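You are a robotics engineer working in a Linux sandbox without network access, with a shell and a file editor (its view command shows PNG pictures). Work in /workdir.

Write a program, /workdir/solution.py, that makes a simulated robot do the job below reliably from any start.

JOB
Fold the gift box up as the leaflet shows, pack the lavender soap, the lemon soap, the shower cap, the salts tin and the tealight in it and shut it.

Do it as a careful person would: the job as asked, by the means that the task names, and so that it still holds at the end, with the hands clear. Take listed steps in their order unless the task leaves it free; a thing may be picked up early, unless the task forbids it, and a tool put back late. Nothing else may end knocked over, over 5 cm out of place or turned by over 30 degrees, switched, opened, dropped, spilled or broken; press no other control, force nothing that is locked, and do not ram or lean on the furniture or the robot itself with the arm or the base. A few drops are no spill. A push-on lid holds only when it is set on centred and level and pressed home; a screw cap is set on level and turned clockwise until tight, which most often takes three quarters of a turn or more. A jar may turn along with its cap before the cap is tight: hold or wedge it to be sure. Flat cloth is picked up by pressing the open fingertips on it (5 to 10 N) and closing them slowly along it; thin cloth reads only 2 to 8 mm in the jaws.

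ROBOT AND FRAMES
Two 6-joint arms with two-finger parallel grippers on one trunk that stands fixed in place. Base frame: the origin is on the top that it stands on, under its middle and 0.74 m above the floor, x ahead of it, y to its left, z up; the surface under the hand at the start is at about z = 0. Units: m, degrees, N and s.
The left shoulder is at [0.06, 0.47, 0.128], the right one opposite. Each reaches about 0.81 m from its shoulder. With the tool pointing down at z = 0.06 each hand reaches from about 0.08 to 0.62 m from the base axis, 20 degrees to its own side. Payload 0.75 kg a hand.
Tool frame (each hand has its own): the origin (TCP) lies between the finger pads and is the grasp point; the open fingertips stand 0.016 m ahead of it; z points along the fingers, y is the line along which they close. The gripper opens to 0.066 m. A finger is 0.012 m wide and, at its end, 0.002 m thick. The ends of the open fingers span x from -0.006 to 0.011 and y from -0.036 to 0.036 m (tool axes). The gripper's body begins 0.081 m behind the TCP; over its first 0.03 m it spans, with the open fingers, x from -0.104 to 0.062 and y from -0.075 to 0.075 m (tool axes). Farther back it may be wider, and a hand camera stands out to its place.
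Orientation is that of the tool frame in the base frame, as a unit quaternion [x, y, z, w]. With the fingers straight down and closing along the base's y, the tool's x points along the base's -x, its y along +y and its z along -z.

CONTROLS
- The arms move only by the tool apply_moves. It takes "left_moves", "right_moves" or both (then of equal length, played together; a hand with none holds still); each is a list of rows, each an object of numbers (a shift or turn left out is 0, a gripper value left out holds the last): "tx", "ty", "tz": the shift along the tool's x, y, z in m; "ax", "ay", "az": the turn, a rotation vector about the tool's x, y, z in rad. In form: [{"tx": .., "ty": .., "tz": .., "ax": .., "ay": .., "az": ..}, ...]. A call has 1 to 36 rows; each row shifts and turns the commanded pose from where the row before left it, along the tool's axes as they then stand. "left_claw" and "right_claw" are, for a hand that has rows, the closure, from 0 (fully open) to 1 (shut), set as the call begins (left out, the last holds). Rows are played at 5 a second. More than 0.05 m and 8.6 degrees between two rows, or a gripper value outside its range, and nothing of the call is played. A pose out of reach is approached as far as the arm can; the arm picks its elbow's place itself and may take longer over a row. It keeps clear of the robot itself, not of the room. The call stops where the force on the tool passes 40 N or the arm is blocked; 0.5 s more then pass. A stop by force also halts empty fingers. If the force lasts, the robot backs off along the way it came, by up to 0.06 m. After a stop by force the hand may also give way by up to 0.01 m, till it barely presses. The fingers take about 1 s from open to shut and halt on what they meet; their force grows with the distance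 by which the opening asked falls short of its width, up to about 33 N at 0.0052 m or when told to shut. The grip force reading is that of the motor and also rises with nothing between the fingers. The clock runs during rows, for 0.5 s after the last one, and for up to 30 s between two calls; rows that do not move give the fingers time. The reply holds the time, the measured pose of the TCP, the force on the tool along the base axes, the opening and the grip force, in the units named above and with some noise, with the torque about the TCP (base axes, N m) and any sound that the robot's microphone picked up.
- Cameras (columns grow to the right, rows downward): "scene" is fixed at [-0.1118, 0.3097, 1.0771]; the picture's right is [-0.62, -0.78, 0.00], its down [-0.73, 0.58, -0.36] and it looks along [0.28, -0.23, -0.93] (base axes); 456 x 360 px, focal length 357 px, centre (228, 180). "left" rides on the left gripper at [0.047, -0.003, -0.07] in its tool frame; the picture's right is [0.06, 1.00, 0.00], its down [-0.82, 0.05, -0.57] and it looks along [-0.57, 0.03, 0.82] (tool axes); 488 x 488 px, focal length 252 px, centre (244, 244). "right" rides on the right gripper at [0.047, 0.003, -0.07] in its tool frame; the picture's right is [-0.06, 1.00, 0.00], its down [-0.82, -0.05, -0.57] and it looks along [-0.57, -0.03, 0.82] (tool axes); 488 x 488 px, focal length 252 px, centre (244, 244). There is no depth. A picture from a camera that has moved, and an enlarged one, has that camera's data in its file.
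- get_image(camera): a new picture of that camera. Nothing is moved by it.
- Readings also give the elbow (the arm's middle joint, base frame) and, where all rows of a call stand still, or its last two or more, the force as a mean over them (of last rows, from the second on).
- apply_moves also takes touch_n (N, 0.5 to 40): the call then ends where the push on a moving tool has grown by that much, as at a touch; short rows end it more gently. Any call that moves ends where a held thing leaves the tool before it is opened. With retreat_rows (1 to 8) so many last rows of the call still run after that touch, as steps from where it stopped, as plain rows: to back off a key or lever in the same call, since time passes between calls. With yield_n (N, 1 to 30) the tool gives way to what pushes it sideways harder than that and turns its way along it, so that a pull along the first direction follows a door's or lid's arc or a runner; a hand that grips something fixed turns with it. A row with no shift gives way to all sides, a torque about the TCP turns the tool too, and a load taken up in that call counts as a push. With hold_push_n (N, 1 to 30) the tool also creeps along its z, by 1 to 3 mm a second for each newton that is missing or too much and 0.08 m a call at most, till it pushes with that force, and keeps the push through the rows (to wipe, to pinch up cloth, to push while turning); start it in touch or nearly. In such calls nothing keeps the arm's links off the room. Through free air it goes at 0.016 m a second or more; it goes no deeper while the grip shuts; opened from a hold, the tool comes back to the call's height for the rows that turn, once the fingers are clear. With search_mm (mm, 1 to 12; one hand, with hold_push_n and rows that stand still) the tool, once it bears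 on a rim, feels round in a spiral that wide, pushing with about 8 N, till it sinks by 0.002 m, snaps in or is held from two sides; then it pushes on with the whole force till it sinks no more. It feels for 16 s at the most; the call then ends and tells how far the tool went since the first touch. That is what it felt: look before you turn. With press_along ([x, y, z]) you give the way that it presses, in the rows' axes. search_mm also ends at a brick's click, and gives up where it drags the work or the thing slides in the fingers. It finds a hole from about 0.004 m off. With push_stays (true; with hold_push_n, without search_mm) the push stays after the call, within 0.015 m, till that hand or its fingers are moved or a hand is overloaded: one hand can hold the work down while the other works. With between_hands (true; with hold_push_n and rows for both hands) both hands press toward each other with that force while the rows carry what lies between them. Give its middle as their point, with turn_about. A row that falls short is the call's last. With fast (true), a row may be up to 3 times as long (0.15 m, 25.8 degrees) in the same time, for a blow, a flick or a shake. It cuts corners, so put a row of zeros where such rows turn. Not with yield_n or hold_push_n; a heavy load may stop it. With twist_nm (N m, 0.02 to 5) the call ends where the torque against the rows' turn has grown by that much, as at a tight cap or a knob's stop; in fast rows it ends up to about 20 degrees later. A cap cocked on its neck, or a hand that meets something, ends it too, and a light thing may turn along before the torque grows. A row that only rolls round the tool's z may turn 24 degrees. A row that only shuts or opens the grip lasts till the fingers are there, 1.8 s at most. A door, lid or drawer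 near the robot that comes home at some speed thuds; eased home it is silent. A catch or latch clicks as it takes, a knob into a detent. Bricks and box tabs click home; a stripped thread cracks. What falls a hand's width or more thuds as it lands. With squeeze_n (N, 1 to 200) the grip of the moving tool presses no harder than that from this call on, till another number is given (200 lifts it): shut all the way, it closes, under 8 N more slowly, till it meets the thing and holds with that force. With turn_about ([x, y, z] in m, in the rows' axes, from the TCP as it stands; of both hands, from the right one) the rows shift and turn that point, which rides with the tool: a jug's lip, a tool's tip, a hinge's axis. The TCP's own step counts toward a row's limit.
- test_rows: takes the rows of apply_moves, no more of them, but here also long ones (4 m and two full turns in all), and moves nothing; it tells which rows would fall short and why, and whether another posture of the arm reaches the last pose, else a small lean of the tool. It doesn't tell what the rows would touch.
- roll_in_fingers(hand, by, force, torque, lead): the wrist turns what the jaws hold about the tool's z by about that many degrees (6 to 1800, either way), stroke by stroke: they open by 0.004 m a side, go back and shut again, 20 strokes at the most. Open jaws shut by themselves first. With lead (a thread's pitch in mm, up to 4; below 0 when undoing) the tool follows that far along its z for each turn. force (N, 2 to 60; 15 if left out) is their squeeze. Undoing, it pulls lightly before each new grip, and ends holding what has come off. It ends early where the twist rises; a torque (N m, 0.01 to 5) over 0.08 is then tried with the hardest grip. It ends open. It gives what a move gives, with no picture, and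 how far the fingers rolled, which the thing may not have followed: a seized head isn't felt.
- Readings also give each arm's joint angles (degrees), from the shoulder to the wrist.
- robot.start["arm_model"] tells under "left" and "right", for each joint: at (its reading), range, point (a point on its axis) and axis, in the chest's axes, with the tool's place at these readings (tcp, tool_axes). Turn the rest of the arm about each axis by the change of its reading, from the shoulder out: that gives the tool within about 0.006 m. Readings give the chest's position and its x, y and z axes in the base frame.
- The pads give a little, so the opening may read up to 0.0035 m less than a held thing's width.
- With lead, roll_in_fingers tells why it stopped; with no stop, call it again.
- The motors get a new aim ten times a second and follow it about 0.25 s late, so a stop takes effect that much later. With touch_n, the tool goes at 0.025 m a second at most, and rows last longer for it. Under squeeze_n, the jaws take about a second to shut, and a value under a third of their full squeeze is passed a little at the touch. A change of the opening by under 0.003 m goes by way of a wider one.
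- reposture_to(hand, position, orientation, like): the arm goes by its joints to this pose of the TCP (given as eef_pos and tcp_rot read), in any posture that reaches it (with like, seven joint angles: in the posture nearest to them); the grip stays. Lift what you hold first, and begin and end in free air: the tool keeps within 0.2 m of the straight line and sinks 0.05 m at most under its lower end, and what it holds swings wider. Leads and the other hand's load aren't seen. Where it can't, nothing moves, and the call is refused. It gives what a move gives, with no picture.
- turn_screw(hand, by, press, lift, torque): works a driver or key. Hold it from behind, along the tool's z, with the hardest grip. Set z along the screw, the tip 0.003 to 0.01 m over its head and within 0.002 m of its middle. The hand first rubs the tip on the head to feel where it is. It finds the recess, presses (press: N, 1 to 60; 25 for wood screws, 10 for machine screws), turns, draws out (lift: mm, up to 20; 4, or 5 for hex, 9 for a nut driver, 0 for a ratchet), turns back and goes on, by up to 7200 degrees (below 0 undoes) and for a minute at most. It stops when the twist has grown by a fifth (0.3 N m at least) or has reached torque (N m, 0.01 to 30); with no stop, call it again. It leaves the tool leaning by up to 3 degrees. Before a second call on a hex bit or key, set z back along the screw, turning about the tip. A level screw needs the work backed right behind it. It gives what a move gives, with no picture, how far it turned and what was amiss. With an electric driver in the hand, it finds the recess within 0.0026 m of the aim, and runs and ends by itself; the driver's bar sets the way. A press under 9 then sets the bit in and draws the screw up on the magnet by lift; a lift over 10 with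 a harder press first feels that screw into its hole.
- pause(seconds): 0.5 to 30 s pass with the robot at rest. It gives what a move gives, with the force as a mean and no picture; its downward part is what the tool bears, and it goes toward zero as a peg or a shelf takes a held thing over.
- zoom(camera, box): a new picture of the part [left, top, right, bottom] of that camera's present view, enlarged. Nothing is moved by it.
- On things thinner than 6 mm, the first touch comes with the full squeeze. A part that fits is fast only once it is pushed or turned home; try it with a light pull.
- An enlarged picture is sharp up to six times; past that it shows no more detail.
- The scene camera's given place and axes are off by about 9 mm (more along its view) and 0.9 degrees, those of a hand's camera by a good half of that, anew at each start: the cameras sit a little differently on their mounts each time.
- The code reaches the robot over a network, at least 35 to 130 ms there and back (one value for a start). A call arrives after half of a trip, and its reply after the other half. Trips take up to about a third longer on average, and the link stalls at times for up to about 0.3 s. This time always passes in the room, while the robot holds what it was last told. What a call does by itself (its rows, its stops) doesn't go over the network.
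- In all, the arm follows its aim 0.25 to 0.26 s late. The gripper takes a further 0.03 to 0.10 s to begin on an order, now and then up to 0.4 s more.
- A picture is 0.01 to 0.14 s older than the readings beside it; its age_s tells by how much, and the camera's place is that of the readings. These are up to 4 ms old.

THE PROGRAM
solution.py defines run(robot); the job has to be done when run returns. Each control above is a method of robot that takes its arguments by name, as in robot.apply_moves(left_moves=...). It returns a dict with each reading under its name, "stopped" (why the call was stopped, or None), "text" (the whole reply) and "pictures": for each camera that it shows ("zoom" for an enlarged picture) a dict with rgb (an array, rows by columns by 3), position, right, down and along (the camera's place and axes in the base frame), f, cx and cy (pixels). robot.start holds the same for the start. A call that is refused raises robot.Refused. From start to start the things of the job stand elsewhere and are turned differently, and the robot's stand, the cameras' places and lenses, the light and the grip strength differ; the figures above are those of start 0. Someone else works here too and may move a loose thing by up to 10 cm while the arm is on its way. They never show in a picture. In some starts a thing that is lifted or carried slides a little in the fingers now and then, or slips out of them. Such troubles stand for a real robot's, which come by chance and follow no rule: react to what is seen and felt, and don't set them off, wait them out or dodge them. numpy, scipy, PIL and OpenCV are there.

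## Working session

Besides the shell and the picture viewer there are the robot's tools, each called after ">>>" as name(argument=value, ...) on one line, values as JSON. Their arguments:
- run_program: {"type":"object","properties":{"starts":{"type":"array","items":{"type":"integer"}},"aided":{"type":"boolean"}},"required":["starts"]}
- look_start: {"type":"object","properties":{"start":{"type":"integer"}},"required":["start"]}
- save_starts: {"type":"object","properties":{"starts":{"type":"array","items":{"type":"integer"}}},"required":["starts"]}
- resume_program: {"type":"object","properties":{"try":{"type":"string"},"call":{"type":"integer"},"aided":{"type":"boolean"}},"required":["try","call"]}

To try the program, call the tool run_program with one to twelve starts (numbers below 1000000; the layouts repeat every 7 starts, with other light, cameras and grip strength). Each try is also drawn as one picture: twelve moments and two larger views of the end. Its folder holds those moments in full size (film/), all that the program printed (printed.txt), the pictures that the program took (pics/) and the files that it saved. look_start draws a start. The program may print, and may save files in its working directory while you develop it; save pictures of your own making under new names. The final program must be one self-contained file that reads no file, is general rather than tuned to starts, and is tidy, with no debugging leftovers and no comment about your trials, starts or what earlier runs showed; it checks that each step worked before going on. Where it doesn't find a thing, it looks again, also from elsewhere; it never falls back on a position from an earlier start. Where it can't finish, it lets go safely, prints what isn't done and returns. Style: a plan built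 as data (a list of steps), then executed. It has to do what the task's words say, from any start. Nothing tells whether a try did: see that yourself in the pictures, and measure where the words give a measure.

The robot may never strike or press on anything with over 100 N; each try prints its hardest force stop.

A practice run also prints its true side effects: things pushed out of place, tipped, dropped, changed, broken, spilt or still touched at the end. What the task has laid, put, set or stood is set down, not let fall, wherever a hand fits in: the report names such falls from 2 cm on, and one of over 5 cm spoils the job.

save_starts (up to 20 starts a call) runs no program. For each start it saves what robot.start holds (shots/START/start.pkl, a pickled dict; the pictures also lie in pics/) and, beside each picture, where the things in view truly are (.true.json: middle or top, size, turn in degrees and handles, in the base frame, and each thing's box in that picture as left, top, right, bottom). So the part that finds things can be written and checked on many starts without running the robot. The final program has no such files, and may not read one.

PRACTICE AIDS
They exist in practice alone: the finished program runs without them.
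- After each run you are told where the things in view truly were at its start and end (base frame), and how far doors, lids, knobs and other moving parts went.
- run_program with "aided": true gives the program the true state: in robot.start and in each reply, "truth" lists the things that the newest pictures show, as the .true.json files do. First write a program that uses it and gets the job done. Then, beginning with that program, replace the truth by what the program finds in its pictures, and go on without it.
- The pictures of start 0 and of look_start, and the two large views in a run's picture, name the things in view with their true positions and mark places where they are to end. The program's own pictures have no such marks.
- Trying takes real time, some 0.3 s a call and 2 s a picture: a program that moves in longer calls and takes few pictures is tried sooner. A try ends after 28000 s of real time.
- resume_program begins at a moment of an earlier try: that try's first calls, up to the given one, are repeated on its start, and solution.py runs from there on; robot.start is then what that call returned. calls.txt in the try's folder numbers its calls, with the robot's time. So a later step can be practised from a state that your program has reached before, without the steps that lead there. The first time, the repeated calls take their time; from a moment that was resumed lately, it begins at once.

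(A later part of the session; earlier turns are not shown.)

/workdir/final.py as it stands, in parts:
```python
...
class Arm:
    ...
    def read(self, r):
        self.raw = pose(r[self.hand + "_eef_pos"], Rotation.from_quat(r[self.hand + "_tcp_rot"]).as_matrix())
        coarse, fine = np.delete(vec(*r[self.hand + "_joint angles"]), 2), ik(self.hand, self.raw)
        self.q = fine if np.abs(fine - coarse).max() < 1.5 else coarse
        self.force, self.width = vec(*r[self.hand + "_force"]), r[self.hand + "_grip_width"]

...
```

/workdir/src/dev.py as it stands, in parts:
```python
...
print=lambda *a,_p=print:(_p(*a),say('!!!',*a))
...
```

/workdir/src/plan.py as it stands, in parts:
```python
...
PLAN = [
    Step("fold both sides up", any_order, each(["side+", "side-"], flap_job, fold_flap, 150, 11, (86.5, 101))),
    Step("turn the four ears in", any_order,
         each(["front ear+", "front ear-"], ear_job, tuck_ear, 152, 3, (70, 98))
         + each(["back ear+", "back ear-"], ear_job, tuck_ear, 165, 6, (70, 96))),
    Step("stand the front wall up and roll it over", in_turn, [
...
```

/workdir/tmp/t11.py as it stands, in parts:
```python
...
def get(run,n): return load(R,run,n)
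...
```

```bash
cd /workdir; awk '/ \* 434 left/{p=1} /STEP fold the lid/{p=0} p' runs/086_start23/log.txt | cut -c1-150 | grep -v ' r t' | head -120
```

```text
 * 434 left x1 0.82 box 187 81 165 e(3 3 0.0) top=31~7(16.1) inner=3~7(14.7) side-=85~2(71.1) 2s
  435 l t1009 at 17 -178 32 err -3.1 -0.4 1.1 F 0 0 0 w66.1    
  436 l t1012 at 14 -170 17 err -5.6 -2.6 2 F 0 -6 1 w66.1    
  437 l t1014 at 18 -135 71 err -1.6 0.7 2.5 F 1 1 -2 w66.1    
  438 l t1016 at 21 -60 88 err 1.4 0.9 1.2 F 0 -2 0 w66.1    
  439 l t1018 at 26 -37 58 err 5.9 -0.9 -3.5 F 0 0 0 w66.1    
  440 l t1020 at 18 -34 64 err 4.3 1.1 -1.3 F -1 2 1 w66.1    
  441 l t1021 at 20 -36 60 err 3.9 1 -2.7 F -1 2 -1 w66.1    
  443 l t1028 at 20 -155 118 err 0.1 0.5 -1.2 F -1 2 -1 w66.1    
 * 444 left x1 0.94 box 183 84 165 e(-1 5 0.1) front=-6~1(0.2) top=28~5(4.4) inner=-16~5(1.2) side-=77~1(71.1) 2s
PEEK front
  447 l t1040 at -56 -57 127 err 3.1 2.4 0.3 F -1 2 0 w66.1    
 * 448 left x1 0.95 box 187 78 165 e(3 1 0.3) front=-2~2(0.1) top=26~5(4.3) inner=-18~5(1.1) side-=73~1(71.1) 2s
RESULT front -2.1~1.7 0.1 top=26(4.3) inner=-18(1.1) NOT DONE
 * 449 scene x1 0.98 box 186 79 165 e(2 2 0.1) top=26~5(4.3) inner=-18~5(1.1) 0s
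  450 l t1052 at 2 -3 35 err 2.4 -2.4 -3 F -1 1 -1 w0.0    
 * 452 left x2 0.97 box 186 79 165 e(2 2 0.1) top=26~5(4.3) inner=-18~5(1.1) 1s
  453 l t1055 at 1 -3 2 err 0.7 -2.9 -0.9 F 3 -4 8 w0.0    
  454 l t1056 at 0 -2 2 err 0.2 -2 -1 F -1 -1 13 w0.0    
SLIDE to 188 75 165
  455 l t1058 at -3 3 2 err -2.1 2.4 -1.1 F 2 -2 6 w0.0    
 * 456 scene x1 0.97 box 188 73 165 e(2 2 -0.0) top=26~5(4.3) inner=-18~5(1.1) 0s
  457 l t1060 at 1 -1 35 err 0 1.5 -3.2 F -2 2 -1 w0.0    
 * 459 left x2 0.98 box 188 73 165 e(2 2 -0.1) top=26~5(4.3) inner=-18~5(1.1) 1s
  460 l t1066 at -5 -182 40 err -3.2 -0.6 2.4 F -1 1 -1 w66.1    
 * 462 left x1 0.92 box 189 73 165 e(3 2 0.0) top=21~5(4.3) inner=-14~5(1.1) 0s
PART front stand_front 462 t1071 real1133 left box 189 73 165 e(3 2 0.0)
  465 l t1077 at -3 -179 3 err -0.6 -2 0.1 F 0 0 0 w66.1    
  466 l t1079 at -4 -168 3 err -2.5 1.5 0.2 F 3 -6 0 w66.1    
  467 l t1080 at -4 -168 3 err -2.3 1.5 0.2 F -2 -4 1 w66.1    
  468 l t1081 at -3 -168 7 err -1.5 1.8 0.7 F -1 -4 -4 w66.1    
  469 l t1082 at -4 -168 7 err -1.5 1.4 1 F -2 1 -2 w66.1    
  470 l t1084 at -5 -182 7 err -2.8 -1.3 1.3 F -3 2 -1 w66.1    
  471 l t1086 at -2 -178 3 err 0.3 -1 -0.2 F 3 -1 6 w66.1    
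  472 l t1089 at -4 -168 4 err -1.6 1.6 0.6 F 0 -4 0 w66.1    
  473 l t1090 at -4 -168 3 err -1.6 1.7 0.3 F 1 -6 0 w66.1    
  474 l t1093 at -5 -157 41 err -2.9 3.4 4.1 F -2 -8 2 w66.1    
 * 475 left x1 0.83 box 187 75 164 e(0 5 0.4) front=2~1(7.0) top=37~7(17.4) inner=-2~7(12.8) 1s
  476 l t1096 at -5 -176 34 err -3 1.7 3 F 0 0 0 w66.1    
  477 l t1099 at -9 -170 18 err -7.3 -2.4 2.2 F 1 -6 1 w66.1    
  478 l t1101 at -6 -132 75 err -3.6 3.6 5.5 F -1 0 0 w66.1    
  479 l t1103 at 0 -59 88 err 1.5 1.1 1.7 F 2 -2 -1 w66.1    
  480 l t1105 at 2 -35 60 err 3.9 0.7 -1.5 F 0 -1 1 w66.1    
  481 l t1107 at -3 -34 62 err 2.8 2.1 -0.6 F 2 -1 0 w66.1    
  483 l t1114 at -2 -154 121 err 0 1.5 1.6 F -2 2 -1 w66.1    
 * 484 left x1 0.94 box 185 75 165 e(-2 4 0.6) front=-4~2(0.1) top=28~5(5.5) inner=-18~5(0.9) 2s
PEEK front
  487 l t1127 at 65 -60 125 err 6.1 -0.1 -4.4 F 0 0 0 w66.1    
 * 488 left x1 0.93 box 186 71 165 e(0 2 0.6) top=25~5(5.5) inner=-18~6(0.9) 2s
RESULT front -1.2~1.3 0.1 top=25(5.5) inner=-18(0.9) NOT DONE
 * 489 scene x1 0.98 box 187 72 165 e(1 3 0.8) top=25~5(5.5) inner=-18~6(0.9) 0s
  490 l t1134 at 16 -182 41 err -4 -0.4 2.8 F -1 1 -1 w66.1    
 * 492 left x1 0.93 box 188 72 165 e(2 3 0.8) top=21~5(5.5) inner=-14~5(0.9) 0s
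PART front stand_front 492 t1138 real1191 left box 188 72 165 e(2 3 0.8)
  495 l t1144 at 18 -180 4 err -2 -3 0.7 F 0 0 0 w66.1    
  496 l t1146 at 17 -169 4 err -2.7 0.2 1 F 2 -6 0 w66.1    
  497 l t1147 at 18 -169 4 err -2.4 0.1 1 F -1 -4 -2 w66.1    
  498 l t1149 at 19 -169 8 err -1 0.4 2.4 F 0 -4 -3 w66.1    
  499 l t1150 at 18 -170 8 err -1.6 -0.2 2.2 F 1 -2 -1 w66.1    
  500 l t1152 at 18 -183 8 err -2.4 -2.4 1.8 F -1 1 -2 w66.1    
  501 l t1154 at 17 -180 4 err -2.8 -3.3 0.8 F 0 0 0 w66.1    
  502 l t1156 at 17 -169 4 err -3.5 0.6 0.7 F 0 -7 0 w66.1    
  503 l t1157 at 17 -169 4 err -3 0.9 1.5 F -2 -6 -1 w66.1    
  504 l t1160 at 15 -155 42 err -5 4.7 5.3 F 1 -8 0 w66.1    
 * 506 left x2 0.90 box 189 71 164 e(2 1 0.2) front=-1~1(8.8) top=26~13(18.5) inner=13~14(12.2) 5s
  507 l t1167 at 15 -177 35 err -4.6 0.8 4.5 F -2 0 0 w66.1    
  508 l t1170 at 12 -172 20 err -7.4 -4.7 4.9 F 0 -7 0 w66.1    
  509 l t1172 at 16 -136 75 err -3.7 -0.4 5.8 F -2 0 0 w66.1    
  510 l t1174 at 20 -59 90 err 0.2 1.6 3.6 F 2 -2 -1 w66.1    
  511 l t1176 at 22 -33 61 err 2.1 2.1 -0.2 F 0 0 1 w66.1    
  512 l t1178 at 20 -36 61 err 1.9 1.8 -0.3 F -1 1 -1 w66.1    
  514 l t1185 at 20 -156 122 err -0.3 -0.6 2.6 F -2 2 0 w66.1    
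 * 515 left x1 0.93 box 188 73 164 e(1 3 0.5) front=-3~1(-0.0) top=26~5(7.2) inner=-16~5(1.0) 2s
PEEK front
  518 l t1198 at -58 -57 128 err 1.4 2.2 2.5 F 3 -4 -1 w66.1    
 * 519 left x1 0.91 box 187 71 164 e(1 3 0.5) front=-0~1(0.0) top=23~5(7.2) inner=-17~5(1.0) 2s
RESULT front -0.1~1.1 0.0 top=23(7.2) inner=-17(1.0) NOT DONE
 * 520 scene x1 0.97 box 188 71 164 e(2 3 0.4) top=23~5(7.2) inner=-17~5(1.0) 0s
  521 l t1207 at 2 -2 35 err 1.6 -2.1 -3.1 F 0 1 -2 w0.3    
 * 524 left x2 0.96 box 188 71 164 e(2 3 0.5) 1s
  525 l t1214 at 1 -3 2 err 1.4 -3.3 -0.9 F 3 -6 9 w0.3    
  526 l t1215 at 1 -3 2 err 1.3 -3.3 -1 F 4 -7 18 w0.3    
SLIDE to 176 25 165
  527 l t1218 at 0 7 2 err -0.1 0.3 -1.3 F 2 -9 13 w0.3    
 * 528 scene x1 0.98 box 179 28 164 e(2 3 0.5) 0s
SLIDE to 164 0 172
  529 l t1222 at 2 7 1 err -1.2 -0.4 -1.8 F -3 -5 13 w0.3    
 * 530 scene x1 0.97 box 170 6 171 e(2 2 0.6) 0s
SLIDE to 164 0 172
  531 l t1224 at 6 11 1 err -1.7 -0.7 -1.8 F -3 -7 10 w0.3    
  532 l t1226 at 11 10 34 err 3.2 -1 -4.4 F -1 2 0 w0.3    
 * 534 left x2 0.97 box 165 1 172 e(2 2 0.2) 2s
  536 l t1238 at -22 -183 39 err -2.4 -1.6 0.6 F 0 2 0 w66.2    
 * 538 left x1 0.92 box 167 0 172 e(4 1 0.2) top=20~5(6.9) inner=-14~5(0.8) 0s
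PART front stand_front 538 t1243 real1313 left box 167 0 172 e(4 1 0.2)
  541 l t1249 at -22 -180 2 err -1.7 -2.8 -0.9 F -1 -2 1 w66.2    
  542 l t1251 at -22 -170 2 err -1.7 -0.1 -0.7 F 2 -9 3 w66.2    
  543 l t1252 at -22 -170 2 err -1.5 -0.2 -0.6 F 0 -7 -1 w66.2    
  544 l t1253 at -22 -169 6 err -1.7 0.4 0 F -1 -9 0 w66.2    
  545 l t1254 at -22 -170 6 err -1.7 0.1 -0.3 F 0 -3 -1 w66.2    
  546 l t1256 at -21 -181 6 err -1.4 -0.8 0.2 F -1 0 -1 w66.2    
  547 l t1258 at -21 -179 2 err -1.1 -2.2 -1.2 F 1 -2 4 w66.2    
  548 l t1261 at -22 -169 2 err -2.1 0.2 -0.6 F 2 -9 3 w66.2    
  549 l t1262 at -22 -169 2 err -1.9 0.3 -0.6 F 1 -11 6 w66.3    
  550 l t1265 at -24 -153 42 err -3.4 6.7 4.8 F -1 -4 1 w66.2    
 * 552 left x2 0.93 box 167 0 172 e(3 1 0.8) front=-0~1(10.5) top=25~13(20.2) 6s
  553 l t1273 at -22 -177 32 err -2.4 1 1.8 F 1 -1 1 w66.2    
  554 l t1275 at -28 -173 14 err -7.4 -5.5 -1.2 F 2 -14 1 w66.2    
  555 l t1277 at -24 -132 74 err -4.1 3.2 4.8 F -1 0 0 w66.2    
  556 l t1280 at -19 -58 87 err 0.8 3 0.5 F 0 -2 0 w66.2    
  557 l t1282 at -19 -34 58 err 1.4 1.6 -4 F 1 -1 1 w66.2    
  558 l t1283 at -21 -32 63 err 0.6 5.1 -2.4 F 0 2 -1 w66.2    
  559 l t1284 at -19 -38 58 err 1.2 2.6 -6 F -1 3 -1 w66.2    
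  561 l t1292 at -22 -153 118 err -2.4 2.4 -0.8 F -2 2 0 w66.2    
 * 562 left x1 0.95 box 167 -1 172 e(3 1 1.0) front=-2~1(0.0) top=30~5(13.8) inner=-15~5(1.4) 2s
PEEK front
  564 l t1302 at -76 -482 268 err -8 1.9 6.2 F -1 0 1 w66.2    
 * 568 right x1 0.97 box 166 -2 171 e(2 1 0.4) top=29~5(13.8) inner=-13~6(1.4) 2s
RESULT front -1.2~1.8 0.0 top=29(13.8) inner=-13(1.4) NOT DONE
 * 569 scene x1 0.98 box 166 -1 172 e(2 2 0.8) top=29~5(13.8) inner=-13~6(1.4) 0s
```

```bash
cd /workdir; for s in 19 21 23 22; do echo "=== $s"; awk '/PART lid tuck/{p=1} p' runs/086_start$s/log.txt | cut -c1-150 | head -34; done
```

```text
=== 19
PART lid tuck_lid 581 t1413 real1520 right box 198 76 174 e(2 -1 -0.3)
  582 l t1416 at -35 -100 32 err -0.2 0 -2.4 F 0 -2 -1 w0.2    
  583 r t1420 at -39 69 63 err -1.3 -0.8 5.3 F 2 7 3 w66.2    
  584 l t1422 at -34 -139 132 err 0.8 0 -2.2 F 0 0 -2 w0.2    
  585 l t1424 at -36 -139 133 err -0.6 -0.1 -1 F -2 0 -2 w65.4    
 * 586 left x1 0.92 box 198 77 174 e(2 -2 -0.1) lid=57~1(58.1) 1s
  587 l t1427 at -35 -138 133 err 0.3 0.5 -1.1 F -1 1 -1 w0.1    
  588 l t1429 at -34 -80 131 err 0.7 -1.7 -1.8 F 0 -2 0 w0.1    
  589 l t1431 at -36 -68 117 err -0.6 -0.7 -0.1 F 1 -6 4 w0.1    
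  589 r t1431 at -39 68 64 err -1.4 -1.4 7.8 F 1 5 2 w66.2    
  590 l t1434 at -35 -81 56 err -0.3 0 -1.2 F -1 -3 1 w0.1    
  590 r t1434 at -40 65 47 err -2.3 -3.6 9.5 F -1 4 5 w66.2    
  591 l t1436 at -34 -95 64 err 1 -1.2 -2.6 F -2 2 -2 w0.1    
  592 l t1438 at -33 -60 109 err 1.8 -0.4 -1.1 F 1 -1 0 w0.1    
  593 l t1440 at -41 -48 92 err -5.2 11.1 31 F 2 6 31 w0.1    
  593 r t1440 at -39 65 47 err -0.9 -3.3 8.7 F -1 1 1 w66.2    
  594 r t1442 at -37 105 99 err 0.6 -0.2 1.2 F -2 -3 0 w66.2    
  596 l t1453 at -34 -131 147 err 0.8 0.3 -2.9 F 0 1 -2 w0.1    
  597 l t1455 at -35 -132 149 err -0.2 0.1 -1.5 F -1 0 -2 w66.2    
 * 598 left x1 0.74 box 199 82 175 e(2 -2 -0.3) top=78~3(94.9) back=100~1(62.9) lid=79~1(50.9) flap=87~3(68.5) 3s
  599 l t1460 at -36 -125 150 err 0 0.9 -0.6 F -2 2 -1 w0.1    
RESULT lid 79.2~0.7 50.9 back=100(62.9) back=100(62.9) OK
!!! The box is folded, packed and shut.
  600 r t1462 at -36 110 171 err 0.3 -0.2 3 F 0 0 -2 w66.2    
  601 l t1467 at -68 -398 259 err -1.5 -2 -3.2 F -1 0 0 w0.1    
  602 r t1470 at -149 542 261 err 3.6 2.1 -1 F -1 0 -2 w66.2    
=== 21
PART lid tuck_lid 545 t1285 real1367 right box 203 78 172 e(2 3 0.6)
  546 l t1288 at -36 -101 36 err -0.6 -0.2 1.1 F -1 0 0 w0.0    
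  547 r t1292 at -41 66 63 err -3.1 -2.9 5.9 F 1 2 1 w65.9    
  548 l t1294 at -36 -139 138 err -0.6 0.1 2.7 F 0 0 0 w0.0    
  549 l t1296 at -35 -141 135 err 0.4 -1.3 0.2 F 0 1 -1 w65.6    
 * 550 left x1 0.78 box 204 78 172 e(3 0 0.2) lid=60~3(57.2) 1s
  551 l t1298 at -34 -140 135 err 0 -0.5 0.7 F 1 0 0 w0.1    
  552 l t1300 at -36 -85 125 err -1 -1.4 -1.1 F -2 0 2 w0.1    
  553 l t1303 at -37 -71 111 err -1.8 0 1.6 F 1 -4 2 w0.1    
  553 r t1303 at -39 66 64 err -0.8 -2.8 8.4 F 1 3 1 w65.5    
  554 l t1305 at -32 -82 58 err 2.7 0 0.3 F 0 -3 0 w0.1    
  554 r t1305 at -40 66 48 err -2.4 -2.7 8.4 F 1 3 0 w66.0    
  555 l t1307 at -34 -95 69 err 1.1 -1.4 1.6 F 0 0 -1 w0.1    
  556 l t1309 at -34 -60 110 err 1 -0.4 -0.1 F -1 -1 0 w0.1    
  557 l t1311 at -32 -61 61 err 3.3 -1.2 1.6 F 1 -1 8 w0.1    
  557 r t1311 at -39 66 44 err -1.3 -2.3 5.8 F 0 -2 1 w65.4    
  558 r t1313 at -38 106 101 err -0.2 1.5 2.8 F 0 0 -1 w65.4    
  560 l t1324 at -37 -132 151 err -1.9 -0.1 1.2 F -1 -1 -1 w0.1    
  561 l t1326 at -36 -132 150 err -0.6 -0.6 0.2 F -1 0 -1 w66.0    
 * 562 left x1 0.94 box 206 78 172 e(4 -1 0.2) back=90~7(59.6) lid=90~7(55.9) flap=87~3(31.0) 3s
  563 l t1330 at -33 -133 148 err 0 -1.8 -1.4 F 1 0 -2 w0.0    
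PEEK lid
  564 r t1335 at -163 533 263 err 6.3 3.6 0.6 F -1 -1 0 w65.4    
  565 l t1342 at -62 -53 186 err -2.7 0.2 1.4 F -1 -1 1 w66.1    
 * 566 left x1 0.85 box 206 78 172 e(4 -1 -0.3) back=64~3() lid=40~3(55.7) flap=46~3(31.0) 7s
RESULT lid 40.4~3.5 55.7 back=64(59.6) back=64(59.6) NOT DONE
 * 567 scene x1 0.88 box 206 80 172 e(4 1 -0.0) lid=40~3(55.7) flap=46~3(31.0) 2s
  568 r t1356 at -36 153 117 err 2 -4.4 1.6 F -1 -2 1 w65.4    
  570 l t1366 at -31 -114 70 err 3.7 -2 0.6 F -2 0 0 w0.0    
 * 571 right x1 0.91 box 203 78 172 e(1 -1 -0.2) back=57~2(52.5) lid=50~2(55.7) flap=37~2(31.0) 1s
PART lid tuck_lid 571 t1366 real1454 right box 203 78 172 e(1 -1 -0.2)
  572 l t1368 at -33 -102 35 err 1.8 -1.4 0.4 F 1 -1 0 w0.0    
  573 r t1371 at -41 65 61 err -3.1 -4 3.6 F 1 2 0 w65.5    
  574 l t1374 at -36 -142 137 err -0.6 -2 1.9 F -2 0 1 w0.0    
=== 23
PART lid tuck_lid 855 t1972 real2060 right box 199 94 174 e(1 2 0.1)
  856 l t1975 at -40 -101 36 err -5.2 -1 1.7 F 1 -1 0 w0.0    
  857 r t1979 at -39 68 62 err -1.1 -1.2 4.8 F 0 0 1 w65.5    
  858 l t1981 at -38 -137 139 err -2.7 1.6 4.4 F 0 1 -1 w0.0    
  859 l t1983 at -38 -138 137 err -2.5 0.6 2.7 F -1 1 0 w66.3    
 * 860 left x1 0.79 box 200 93 174 e(2 0 0.1) lid=58~2(57.1) 0s
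  861 l t1985 at -37 -140 136 err -2.5 0.5 2.4 F 0 0 -1 w0.2    
  862 l t1987 at -36 -80 128 err -1.4 -0.3 -1.1 F 0 -2 1 w0.2    
  863 l t1989 at -37 -68 114 err -2 0.3 0.4 F 2 -5 0 w0.2    
  863 r t1989 at -38 68 61 err 0.5 -0.8 5.4 F 1 3 3 w65.9    
  864 l t1992 at -39 -82 57 err -4 -0.7 0.3 F -2 -3 2 w0.2    
  864 r t1992 at -39 69 42 err -0.4 0.4 3.9 F -2 3 4 w65.9    
  865 l t1994 at -37 -94 66 err -1.7 -1 -0.7 F -1 1 0 w0.2    
  866 l t1996 at -37 -59 110 err -1.7 0.4 0.3 F 2 -1 -1 w0.2    
  867 l t1998 at -36 -64 55 err -1.1 -3.9 -5.1 F 0 1 0 w0.2    
  867 r t1998 at -38 70 39 err 0.2 1.4 1.3 F 1 3 0 w65.9    
  868 r t2000 at -37 108 97 err 1.1 2.7 -0.8 F -1 -3 -1 w65.9    
  870 l t2011 at -40 -129 154 err -4.6 2.8 4.2 F -2 1 -2 w0.2    
  871 l t2013 at -37 -130 151 err -2.2 1.3 1.4 F -3 0 0 w65.4    
 * 872 left x1 0.96 box 200 91 174 e(1 0 0.6) lid=91~1(93.2) 2s
  873 l t2017 at -35 -133 152 err -1.8 1.6 1.3 F -1 1 -2 w0.1    
RESULT lid 91.1~0.8 93.2 back=89(87.7) back=89(87.7) OK
!!! The box is folded, packed and shut.
  874 r t2019 at -37 103 170 err 1.4 1.3 1.9 F 1 0 -1 w65.9    
  875 l t2024 at -68 -383 264 err -8.7 4.5 1.9 F -1 0 -1 w0.1    
  876 r t2028 at -165 545 258 err -0.9 -0.2 -3.8 F 1 1 -2 w65.9    
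=== 22
PART lid tuck_lid 508 t1203 real1263 left box 164 -54 -1 e(0 -4 -0.3)
  509 r t1206 at 39 -98 37 err 3.7 2.2 2.6 F -2 -2 1 w0.0    
  510 l t1210 at 39 69 58 err 1 -0.7 0.4 F -1 5 1 w66.1    
  511 r t1212 at 35 -139 133 err -0.2 0.5 -0.9 F 0 -1 -2 w0.0    
  512 r t1214 at 35 -138 134 err 0.5 1.1 -0.3 F 0 2 -2 w66.0    
 * 513 right x1 0.90 box 166 -54 -1 e(2 -3 -0.3) 0s
  514 r t1216 at 32 -139 133 err -0.5 0.8 -0.1 F 2 1 0 w0.0    
  515 r t1218 at 33 -86 113 err -2.1 -0.2 -2.8 F -2 -2 0 w0.0    
  516 r t1221 at 36 -71 103 err 0.5 1.7 1.8 F 0 -4 1 w0.0    
  516 l t1221 at 39 68 59 err 1 -1 3.1 F -1 3 2 w66.1    
  517 r t1224 at 38 -79 57 err 2.5 2.2 0.1 F 0 -4 0 w0.0    
  517 l t1224 at 40 68 45 err 1.9 -0.5 3.1 F 0 4 5 w66.1    
  518 r t1225 at 37 -92 67 err 1.6 1 -0.7 F -1 2 -1 w0.0    
  519 r t1228 at 35 -59 110 err -0.2 0.6 0 F 0 -2 -2 w0.0    
  520 r t1230 at 36 -61 55 err 1 -0.8 -5.2 F 0 1 -1 w0.0    
  520 l t1230 at 40 68 38 err 1.5 -1.3 -0.3 F 1 -1 0 w66.1    
  521 l t1232 at 37 106 98 err -1.4 1.3 0.7 F 1 -2 0 w66.1    
  523 r t1243 at 35 -130 148 err 0.1 1.2 -2 F 1 2 -2 w0.0    
  524 r t1245 at 34 -130 149 err -0.7 1.3 -0.8 F 1 0 -2 w65.9    
 * 525 right x1 0.96 box 167 -54 -2 e(2 -2 -0.6) lid=94~3(92.9) 2s
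  526 r t1249 at 35 -130 152 err 0.2 1.1 0.5 F 1 1 0 w0.1    
RESULT lid 94.1~3.2 92.9 back=86(87.7) back=86(87.7) OK
!!! The box is folded, packed and shut.
  527 l t1251 at 34 106 169 err -1.9 1.2 1 F 1 -1 0 w66.1    
  528 l t1255 at 117 529 265 err -2.8 1.9 3 F 2 0 1 w66.1    
  529 r t1260 at 146 -410 263 err -0.3 2.3 0.7 F 0 -1 -1 w0.1    
```

```bash
cd /workdir; awk '/PART lid raise/{p=1} p' runs/086_start20/log.txt | cut -c1-170 | head -80
```

```text
PART lid raise_lid 508 t1153 real1241 left box 254 -24 3 e(1 0 0.7)
  509 r t1155 at 37 -25 28 err -0.4 1.2 0 F -1 0 5 w0.0    
  510 r t1156 at 37 -26 28 err -0.5 1 -0.2 F 1 3 11 w0.0    
  511 l t1159 at 36 298 72 err 0.7 -0.1 0.2 F 0 0 0 w0.1    
  511 r t1159 at 37 -27 28 err -0.9 0 -0.6 F 1 1 15 w0.0    
  512 l t1163 at 35 65 186 err -0.5 0.9 0.3 F -2 3 -2 w0.1    
  513 r t1165 at 35 -107 72 err 0 2.1 -0.4 F 3 3 0 w0.0    
  514 r t1167 at 35 -108 71 err 0.2 0.7 -1.1 F 1 1 -1 w65.9    
 * 515 right x1 0.88 box 254 -26 2 e(1 -1 1.3) back=91~2(90.5) lid=13~3(13.5) 2s
  516 r t1171 at 35 -106 71 err -0.4 0.3 -0.8 F -1 1 -1 w0.1    
  517 r t1173 at 36 -97 36 err 0.7 1.1 -1.5 F -2 -1 -1 w0.1    
  518 l t1176 at 35 -6 117 err 0.3 0.3 3.6 F 2 -2 3 w0.1    
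  520 l t1185 at 34 243 166 err -1.2 -0.6 -0.6 F 3 -2 0 w0.1    
  521 r t1186 at 33 -107 72 err -1.3 1.9 0 F 0 0 -2 w0.1    
  522 r t1188 at 34 -108 72 err -0.6 1.3 -0.5 F 1 1 0 w65.7    
 * 523 right x1 0.87 box 255 -26 2 e(2 -1 1.0) lid=28~4(29.6) 2s
  524 r t1192 at 34 -109 72 err -1.2 0.5 -0.6 F -2 0 -1 w0.0    
PEEK lid
  525 r t1197 at 33 -451 259 err 1.8 -5 -3 F -1 0 -1 w0.0    
  526 l t1201 at 45 150 269 err -1.4 -0.7 2.9 F 1 -2 0 w66.0    
 * 527 left x1 0.98 box 254 -27 2 e(1 -2 1.0) 2s
RESULT lid 30.9~1.4 29.6 back=45(45.9) OK
 * 528 scene x1 0.96 box 255 -26 2 e(2 -1 0.9) 0s
  529 l t1208 at 2 185 149 err -1.3 -12 43.5 F 0 2 3 w66.0 stopped in row 23 (left hand): the force on the tool passed its limit at 41 N (the readings are from after the 
!!! raise the back wall and shut the lid: stopped in row 23 (left hand): the force on the tool passed its limit at 41 N (the readings are from after the stop); the comman
 * 530 scene x1 0.88 box 255 -26 2 e(2 -1 1.0) back=45~3(-0.0) lid=31~3(84.7) 0s
  531 l t1212 at 36 199 105 err -1.5 0.5 0.3 F -2 1 0 w66.0    
  532 r t1218 at 32 -108 64 err -2.9 2.8 -4.5 F -1 0 1 w0.0    
 * 533 left x1 0.95 box 254 -25 2 e(1 0 1.1) back=2~1() lid=25~2(26.5) front ear+=83~3(89.6) wing+=85~2(90.2) 2s
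PART lid tuck_lid 533 t1218 real1322 left box 254 -25 2 e(1 0 1.1)
  534 r t1222 at 34 -100 31 err -0.7 0.6 -2.4 F 0 -2 -1 w0.0    
  535 l t1224 at 45 235 26 err 7.1 166.3 -32.2 F 1 -3 3 w64.7 stopped in row 5 (left hand): the force on the tool passed its limit at 52 N (the readings are from after th
!!! raise the back wall and shut the lid: stopped in row 5 (left hand): the force on the tool passed its limit at 52 N (the readings are from after the stop); the command
  536 l t1226 at 44 237 95 err -1.7 1.3 -1 F 0 -1 -1 w63.2    
  537 r t1228 at 32 -97 104 err -4.3 2.4 1.8 F -1 0 -2 w0.0    
PEEK lid
  538 r t1234 at 31 -447 263 err -0.5 -0.4 0.4 F 1 -1 1 w0.0    
  539 l t1238 at -2 270 185 err -2.2 2.4 -1.6 F 0 0 -3 w66.2    
 * 540 left x1 0.92 box 256 -23 3 e(-1 0 0.9) lid=9~2(8.2) flap=65~3(59.7) 3s
RESULT lid 9.3~2.3 8.2 back=-1(1.2) back=-1(1.2) NOT DONE
 * 541 scene x1 0.96 box 256 -25 4 e(-1 -2 2.0) flap=65~3(59.7) 0s
  542 l t1244 at 96 201 72 err -1.2 -0.2 -0.1 F -2 3 -1 w25.9    
  543 r t1250 at -41 -27 59 err -3.3 2.6 2.5 F -2 -4 -2 w0.0    
 * 544 left x1 0.94 box 257 -24 3 e(0 -1 0.7) top=74~3(81.0) front ear+=82~3(89.6) wing+=91~1(90.2) 0s
PART back crease_back 544 t1250 real1349 left box 257 -24 3 e(0 -1 0.7)
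  545 r t1252 at -42 -31 21 err -3.9 -0.9 -0.4 F -2 -2 4 w0.0    
  546 r t1254 at -42 -31 20 err -3.7 -0.6 -0.6 F -4 -6 15 w0.0    
  547 l t1255 at 96 202 37 err -1.8 0.4 -1 F -1 0 -1 w25.9    
  548 l t1257 at 97 202 37 err -0.8 0.3 -0.8 F -1 0 0 w1.6    
  549 l t1261 at 97 124 112 err -0.6 0.6 -3.9 F -1 8 -6 w1.6    
  549 r t1261 at -41 -30 21 err -2.9 -0.4 -0.3 F 0 2 16 w0.0    
  551 l t1267 at 92 179 74 err -5.5 -4.4 -1.6 F 1 -6 -1 w2.1    
  552 l t1269 at 95 183 75 err -2.7 -0.2 -0.7 F 0 1 0 w26.2    
  553 l t1271 at 95 170 135 err -2.1 -1.2 -0.4 F 1 -1 0 w26.2    
 * 554 left x1 0.94 box 256 -23 4 e(1 -2 0.7) top=74~3(81.0) back=7~1() front ear+=82~3(89.6) 1s
PEEK back
  555 r t1274 at -38 -29 57 err -0.8 1.2 0.6 F 2 3 0 w0.0    
  556 l t1278 at 80 489 260 err 2 0.1 -2.2 F 3 0 2 w26.2    
  557 r t1285 at -87 119 135 err -3.4 0.5 4.3 F -1 -8 -2 w65.8    
 * 558 right x1 0.95 box 256 -21 4 e(1 0 0.9) 2s
RESULT back 6.7~1.5 7.3 lid=9(8.3) NOT DONE
 * 559 scene x1 0.98 box 257 -22 4 e(2 -1 0.9) 0s
!!! raise the back wall and shut the lid: there is no room for the fingers
 * 560 scene x1 0.99 box 257 -22 4 e(2 -1 1.0) 0s
!!! raise the back wall and shut the lid: there is no room for the fingers
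 * 561 scene x1 0.98 box 257 -22 4 e(2 -1 1.0) 0s
!!! raise the back wall and shut the lid: there is no room for the fingers
 * 562 scene x1 0.98 box 257 -22 4 e(2 -1 1.0) 0s
!!! raise the back wall and shut the lid: there is no room for the fingers
 * 563 scene x1 0.98 box 257 -22 4 e(2 -1 1.0) 0s
!!! raise the back wall and shut the lid: there is no room for the fingers
 * 564 scene x1 0.99 box 257 -22 4 e(2 -1 1.0) 0s
!!! raise the back wall and shut the lid: there is no room for the fingers
!!! Stopped (it did not work in 8 more tries). Not done: raise the back wall and shut the lid.
  565 r t1296 at 13 -450 258 err -0.5 0.1 -3.9 F 1 1 1 w65.8    
```

```bash
cd /workdir; grep -n -B14 -A8 'held thing left' runs/086_start19/log.txt | cut -c1-200 | head -50;  grep -n -B12 -A12 'no free way' runs/086_start19/log.txt | cut -c1-170 | head -70; cat src/body.py
```

```text
115-  113 l t300 at -85 -53 39 err -1.3 -3 2 F 3 -6 -1 w1.7    
116-  115 l t306 at -63 -90 38 err -2.5 0.3 1.5 F -2 -1 0 w1.7    
117-  116 l t308 at -60 -89 38 err 0 1.1 1.3 F -1 1 1 w26.2    
118-  117 l t310 at -61 -90 78 err -0.4 0.4 1.2 F 0 -1 -2 w26.2    
119- * 118 left x1 0.77 box 106 155 151 e(0 1 -0.3) 1s
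120-RESULT front ear- 88.8~0.5 88.6 OK
121- * 119 scene x1 0.98 box 107 153 151 e(1 -1 -0.3) 2s
122-  120 r t321 at -64 113 41 err 0.4 -1.3 0.7 F 0 -1 -1 w0.0    
123-GRASP lavender soap right to 330 -310
124-  121 r t327 at -198 328 63 err 1 -0.1 -1.6 F 0 -2 -1 w65.9    
125- * sees True 0.95 lav(1 -2 0 0)
126-  123 r t330 at -204 329 34 err -0.4 0.6 -0.7 F 0 0 0 w65.9    
127-  124 r t332 at -205 329 5 err -1.2 0.2 0.4 F 0 1 1 w65.9    
128-  125 r t334 at -204 328 5 err 0.2 -0.5 -0.2 F -1 2 -2 w41.0    
129:  126 r t337 at -310 284 49 err 111.6 -10 -20.7 F 1 -3 0 w11.9 stopped in row 11 (right hand): the held thing left the tool; the commanded pose is now the measured one   
130-  127 r t339 at -306 285 48 err 3 0.7 -1 F 0 -2 -1 w0.0    
131-  128 r t340 at -307 283 51 err 2.8 -1 1.3 F 0 -2 -2 w66.2    
132-  129 l t343 at -61 -88 149 err -1.1 0.6 -2.6 F -1 1 -1 w26.2    
133-  130 r t345 at -306 286 123 err 3.4 2.1 3.6 F 1 1 -2 w66.2    
134-SEARCH lavender soap lav(112 -15 0 55)
135-  found 0.64 lav(0 -3 -8 -2)
136:!!! turn the four ears in: stopped in row 11 (right hand): the held thing left the tool; the commanded pose is now the measured one
137- * 134 scene x1 0.98 box 107 151 151 e(1 -2 -0.3) 2s
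138-GRASP salts tin right to 350 -270
139-  135 r t359 at -200 185 72 err 4 0.6 6.9 F 0 2 0 w66.2    
140- * sees False 0.19 sal(28 41 0 0)
141-SEARCH salts tin sal(28 41 0 0)
142-  found 0.89 sal(1 -2 0 0)
143-GRASP salts tin right to 350 -270
144-  140 r t363 at -199 239 65 err 1.5 1.7 0.3 F -1 -2 0 w66.2    
341-  302 r t735 at -103 241 4 err 1.9 -2.1 0.5 F -4 3 -1 w66.0    
342-  302 l t735 at 47 258 5 err 1 -1.2 -1.4 F 3 -6 17 w0.0    
343-  303 r t737 at -79 243 36 err 1 -0.1 -4 F -2 -4 -4 w66.0    
344-  304 r t739 at -98 244 31 err 1 0.7 -4.1 F 0 -2 -4 w26.4    
345-  305 r t742 at -56 241 19 err -0.4 -1.8 0.1 F -5 0 3 w26.4    
346-  307 r t752 at -95 242 72 err 1.8 -1.5 0.5 F 0 -2 0 w26.2    
347- * 308 right x1 0.90 box 113 125 150 e(4 0 -0.6) 2s
348-RESULT wing- 95.8~0.6 95.4 OK
349- * 309 scene x1 0.94 box 110 122 150 e(1 -3 -0.5) 0s
350-  310 l t757 at 43 255 40 err -0.2 -0.5 -1 F 0 1 -1 w0.0    
351-  311 r t761 at -34 340 36 err -0.7 -0.9 -2.2 F -1 1 0 w66.3    
352-  312 r t771 at -457 421 261 err 1.4 0.2 -0.7 F -1 0 0 w66.3    
353:!!! fold the lid's wings and flap up: no free way for the left hand
354-  313 l t778 at 82 245 112 err 1.1 0.6 0.1 F 1 4 -1 w0.0    
355- * 314 scene x1 0.96 box 111 123 150 e(1 -4 -0.8) 1s
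356-  315 r t785 at -33 341 36 err -0.1 0.5 -2.4 F -1 0 0 w66.3    
357-  316 r t796 at -458 420 261 err 2 0 -1.5 F -1 0 -2 w66.3    
358:!!! fold the lid's wings and flap up: no free way for the left hand
359-  317 l t804 at 121 237 179 err 1.7 1.7 -2.4 F 0 3 1 w0.0    
360- * 318 scene x1 0.96 box 111 124 150 e(1 -3 -0.7) 1s
361-GRASP tealight right to 450 -290
362-  319 r t821 at -256 310 66 err 2.9 1 1.2 F -1 -1 1 w66.3    
363- * sees True 0.96 tea(-1 -2 0 0)
364-  321 r t823 at -256 312 35 err 2.1 0.3 -0.4 F 1 0 2 w66.3    
365-  322 r t826 at -257 313 5 err 1.4 1.1 -0.2 F 0 1 0 w66.3    
366-  323 r t828 at -257 309 6 err 1 -2.9 1.3 F 0 -2 -1 w36.5    
367-  324 r t831 at -498 192 72 err 0.8 0.1 1.9 F 1 1 0 w36.5    
368- * 326 right x2 0.97 box 111 124 150 e(1 -3 -0.7) 1s
369- * sees False 0.27 tea(2 2 5 0)
370-  327 r t834 at -499 194 20 err 0.4 1.2 -0.4 F -1 0 0 w36.5    


# ---------------------------------------------------------------- clearance
FINGER = np.array([(0.002, 0.002, 0.011, 0.006), (0, 0.006, -0.004, 0.010), (-0.003, 0.011, -0.026, 0.016),
                   (-0.016, 0.016, -0.055, 0.016), (0.016, 0.016, -0.058, 0.016)])
PALM = np.array([(0, 0.045, -0.112, 0.034), (0, -0.045, -0.112, 0.034), (0, 0, -0.118, 0.04),
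                 (-0.072, 0, -0.11, 0.035), (0.047, 0, -0.078, 0.02), (0, 0, -0.16, 0.042), (0, 0, -0.2, 0.045)])
FINGERS, HAND = 2 * len(FINGER), 2 * len(FINGER) + len(PALM)
MAST_FOOT, MAST_LEAN = vec(0.033, 0, 0), vec(-0.33, 0, 1)
PLINTHS = [((0, 0), 0.055)] + [(SHOULDER[hand][:2], 0.11) for hand in SIGN]


def with_radii(centres, radii):
    return np.concatenate([centres, np.broadcast_to(np.reshape(radii, (-1, 1)), centres.shape[:-1] + (1,))], -1)


def hand_balls(T, width):
    """Balls (x, y, z, radius) that cover a hand: the fingers first, then the palm."""
    local = np.r_[FINGER, FINGER * (1, -1, 1, 1), PALM]
    spread = np.r_[[Y] * len(FINGER), [-Y] * len(FINGER), 0 * PALM[:, :3]] * np.asarray(width)[..., None, None] / 2
    return with_radii(apply(T, local[:, :3] + spread), local[:, 3])


def balls(hand, q, width):
    """Balls that cover a whole arm."""
    points, _, T = chain(hand, q)
    shoulder, elbow, wrist = (points[..., None, k, :] for k in (1, 2, 3))
    return np.concatenate([hand_balls(T, width),
                           with_radii(wrist + np.linspace(0.2, 1, 5)[:, None] * (elbow - wrist), 0.042),
                           with_radii(elbow + np.linspace(0.25, 0.75, 3)[:, None] * (shoulder - elbow), 0.05)], -2)


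def gap(a, b):
    """For each set of balls in a, the least distance to the balls b."""
    if not len(b):
        return np.ones(a.shape[:-2])
    apart = (cdist(a.reshape(-1, 4)[:, :3], b[:, :3]) - b[:, 3]).min(1)
    return (apart.reshape(a.shape[:-1]) - a[..., 3]).min(-1)


def point_gap(a, points):
    """For each set of balls, the least distance to some points, up to 5 cm."""
    if not len(points):
        return np.ones(a.shape[:-2])
    return (np.minimum(cKDTree(points).query(a[..., :3], distance_upper_bound=0.1)[0], 0.1) - a[..., 3]).min(-1)


def post_gap(a, xy, radius, top):
    """For each set of balls, the least distance to an upright cylinder."""
    out, up = np.hypot(a[..., 0] - xy[0], a[..., 1] - xy[1]) - radius, a[..., 2] - top
    return (np.where((out > 0) & (up > 0), np.hypot(out, up), np.maximum(out, up)) - a[..., 3]).min(-1)


def mast_gap(a, radius):
    """For each set of balls, the least distance to the leaning mast of the scene camera."""
    off = a[..., :3] - MAST_FOOT - a[..., 2:3] * MAST_LEAN
    return (np.hypot(0.95 * off[..., 0], off[..., 1]) - radius - a[..., 3]).min(-1)


def table_gap(a):
    return (a[..., 2] - a[..., 3]).min(-1)


def joint_room(q):
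    """Room left to the joint limits (a degree counts as 2 mm), and till the wrist is over the shoulder."""
    wrist = 0.06 * cos(q[..., 1]) + 0.3 * sin(q[..., 1]) + 0.3 * sin(q[..., 1] + q[..., 2])
    return np.minimum(0.002 * np.minimum(q - LOW, HIGH - q).min(-1), wrist - 0.07)


def own_gap(hand, q, a):
    """Room left to the joint limits, the arm's base and the mast."""
    base = SHOULDER[hand][:2]
    return np.min([joint_room(q), mast_gap(a, 0.029), post_gap(a, (0, 0), 0.06, 0.068),
                   post_gap(a[..., :HAND, :], base, 0.12, 0.082), post_gap(a[..., :HAND, :], base, 0.08, 0.18)], 0)
```

```bash
cd /workdir; awk '/RESULT wing-/{p=1} /STEP pack/{p=0} p' runs/086_start26/log.txt | cut -c1-150 | head -50; grep -c 'left the tool' runs/08[0-6]*/log.txt | grep -v ':0'; ls runs/086_start26 | grep -v pkl; ls runs/086_start26/.. | tail -3
```

```text
RESULT wing- 94.2~0.5 94.0 OK
 * 342 scene x1 0.95 box 125 122 150 e(5 1 -0.8) 1s
  343 l t844 at 41 297 51 err -0.2 -0.4 9.1 F -1 8 1 w0.0    
GRASP lemon soap right to 430 -170
  344 r t849 at -263 180 68 err 1.6 -2.5 3.1 F 0 0 0 w65.8    
 * sees True 0.93 lem(4 0 0 -0)
  346 r t851 at -267 178 36 err 1.3 -0.4 1.3 F 0 2 0 w65.8    
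  347 r t853 at -269 177 7 err 0.2 -0.7 2 F 0 1 0 w65.8    
  348 r t855 at -268 177 4 err 0.9 -0.6 -0.7 F 0 -1 1 w41.3    
  349 r t858 at -406 97 73 err 4.3 -2.6 3 F 1 3 -2 w41.3    
 * 350 right x1 0.93 box 121 123 150 e(0 1 -1.1) 0s
 * sees True 0.86 lem(3 -1 0 -1)
  351 r t860 at -414 98 21 err 0.6 -0.6 0.5 F 1 1 -1 w41.3    
  352 r t862 at -414 99 5 err 0.4 0.7 0.1 F -1 0 4 w41.3    
  353 r t863 at -415 98 8 err 0.1 -0.5 2.3 F 2 4 -1 w52.4    
  354 r t866 at -414 97 73 err 0.9 -0.9 2.5 F 0 1 -2 w52.4    
 * sees True 0.97 lem(4 1 0 -1)
  357 l t880 at 0 3 40 err -0.4 3 2 F -2 1 1 w0.0    
  358 r t887 at -58 230 36 err -3 0 -2.8 F -1 2 0 w0.0    
 * 360 left x2 0.92 box 127 122 150 e(6 0 -1.0) 1s
  361 l t890 at 1 0 3 err 1.1 -0.1 0.2 F 3 -2 14 w0.0    
  361 r t890 at -58 231 0 err -2.6 1 -2.6 F -1 0 12 w0.0    
  362 l t891 at 1 0 3 err 1.1 -0.2 0.1 F -1 2 12 w0.0    
  362 r t891 at -58 231 0 err -2.6 1.1 -2.6 F -1 -1 10 w0.0    
SLIDE to 156 125 162
  363 l t895 at -7 -5 3 err -3 -2.7 -0.1 F 2 -4 1 w0.0    
  363 r t895 at -68 227 2 err -1.2 0.6 -1.5 F 6 4 12 w0.0    
 * 364 scene x1 0.95 box 159 128 159 e(4 2 -0.0) 1s
SLIDE to 176 100 172
  365 l t900 at -4 8 3 err -2.8 0.7 -0.2 F 0 0 3 w0.0    
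  365 r t900 at -81 231 3 err -2.3 0.8 -0.2 F 4 -1 10 w0.0    
 * 366 scene x1 0.93 box 176 105 170 e(2 2 -0.1) wing-=93~3(82.9) 0s
SLIDE to 176 100 172
  367 l t902 at -1 11 3 err -1.5 1.3 -0.2 F 2 -3 1 w0.0    
  367 r t902 at -83 232 3 err -1.9 0.1 -0.1 F 5 4 7 w0.0    
  368 l t904 at -1 11 38 err -1.5 1 0.4 F 0 1 -2 w0.0    
  368 r t904 at -80 230 39 err 1 -1.6 0.6 F -2 -2 -1 w0.0    
 * 370 left x2 0.96 box 179 101 172 e(2 2 -0.1) wing-=93~3(82.1) 2s
  371 r t912 at 121 249 32 err -0.3 1.7 -6.1 F 1 -3 -1 w65.4    
  372 l t918 at -20 235 44 err 0.3 0 5.2 F -1 1 0 w0.0    
 * 373 right x1 0.91 box 181 100 172 e(4 1 -0.5) wing-=93~3(82.1) 0s
PART wing+ fold_flap 373 t918 real988 right box 181 100 172 e(4 1 -0.5)
  374 l t920 at -20 232 4 err -0.3 -2.5 -0.4 F 4 -7 2 w0.0    
  375 l t922 at -20 233 3 err -0.3 -2.3 -0.7 F 3 -7 15 w0.0    
  376 r t924 at 116 249 1 err -0.3 2.1 -2 F 1 0 5 w65.3    
  377 r t926 at 109 247 1 err -0.3 0 -1.6 F 10 -6 0 w66.0    
  377 l t926 at -20 233 3 err -0.3 -2.2 -0.8 F -7 1 29 w0.0    
  378 r t927 at 109 247 1 err -0.3 0 -1.5 F 10 -1 -3 w66.0    
  379 r t928 at 109 247 5 err -0.4 -0.1 -0.4 F 8 1 -3 w66.0    
  380 r t929 at 109 247 6 err -0.4 -0.1 -0.3 F 5 -1 -1 w66.0    
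runs/084_start8/log.txt:2
runs/085_start13/log.txt:2
runs/086_start19/log.txt:2
runs/086_start26/log.txt:6
calls.txt
film
film.png
log.txt
pics
printed.txt
solution.py
track.txt
086_start23
086_start24
086_start26
```

```bash
cd /workdir; cat tmp/t11.py; cat > tmp/t16.py <<'E'
exec(open('/workdir/tmp/t11.py').read().split('if __name__')[0])
import traceback
c=get('086_start20',559)
print({k:round(v) for k,v in c.angles.items()})
for p in PLAN[-1].parts:
    try: p.job(c,p); print(p.action.__name__,'ok')
    except Trouble as e: print(p.action.__name__); traceback.print_exc(limit=3)
E
python3 tmp/t16.py
```

```text
import sys; sys.path.insert(0,'/workdir'); sys.path.insert(0,'/workdir/tmp')
from solution import *
import solution as S, pickle
class R:
    Refused=Exception
    start=pickle.load(open('/workdir/shots/0/start.pkl','rb'))
def get(run,n): return load(R,run,n)
if __name__=='__main__':
  from PIL import Image
  ims=[]
  for run,n in (('083_start0',254),('083_start5',199),('083_start2',246)):
    c=get(run,n); card=thinned(card_points(c.angles))
    a=with_radii(apply(c.box[None],card),0.002); h=a[:,card[:,2]>0.008]
    print(run,[c.ground.card_cost(c.box[None],card,s)[0] for s in (0.003,0.01,0.03)],'things',c.ground.gap(a),'table',lookup(c.ground.table,a).min(-1)+0.07,'mast',mast_gap(h,0.02),[post_gap(h,SHOULDER[x],0.075,1) for x in SIGN])
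    t,H=c.ground.maps; im=np.zeros(t.shape+(3,),'u1'); im[t]=90; im[H>=0]=np.c_[np.clip(120+H[H>=0]*600,0,255),0*H[H>=0],0*H[H>=0]]
    p=np.rint((a[0,:,:2]-CORNER)/CELL).astype(int); im[p[:,0],p[:,1]]=(0,255,200)
    p=np.rint((vec(0.32,-0.11)-CORNER)/CELL).astype(int); im[p[0],p[1]]=255
    ims.append(im[::-1,::-1][20:200])
  Image.fromarray(np.concatenate(ims,1)).resize((1800,360),0).save('/workdir/tmp/a.png')
{'front': 91, 'top': 74, 'inner': 103, 'back': 7, 'lid': 9, 'flap': 63, 'side+': 90, 'front ear+': 82, 'back ear+': 90, 'wing+': 91, 'side-': 90, 'front ear-': 90, 'back ear-': 90, 'wing-': 94}
crease_back ok
raise_lid
tuck_lid okTraceback (most recent call last):
  File "/workdir/tmp/t16.py", line 6, in <module>
    try: p.job(c,p); print(p.action.__name__,'ok')
         ~~~~~^^^^^
  File "/workdir/solution.py", line 798, in raise_job
    return Job(Part(works, [0] * 8), Part(holds, [0] * 3), lid_shapes(cell, start, *pairs[:3]),
               ((slice(6), slice(2)), (slice(5, 9), slice(2, 4))))
  File "/workdir/solution.py", line 561, in __init__
    hold = hold.only(point_gap(hold.balls[:, :2], points[points[:, 2] > 0.008]).min(1) > 0.005)
solution.Trouble: there is no room for the fingers
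```

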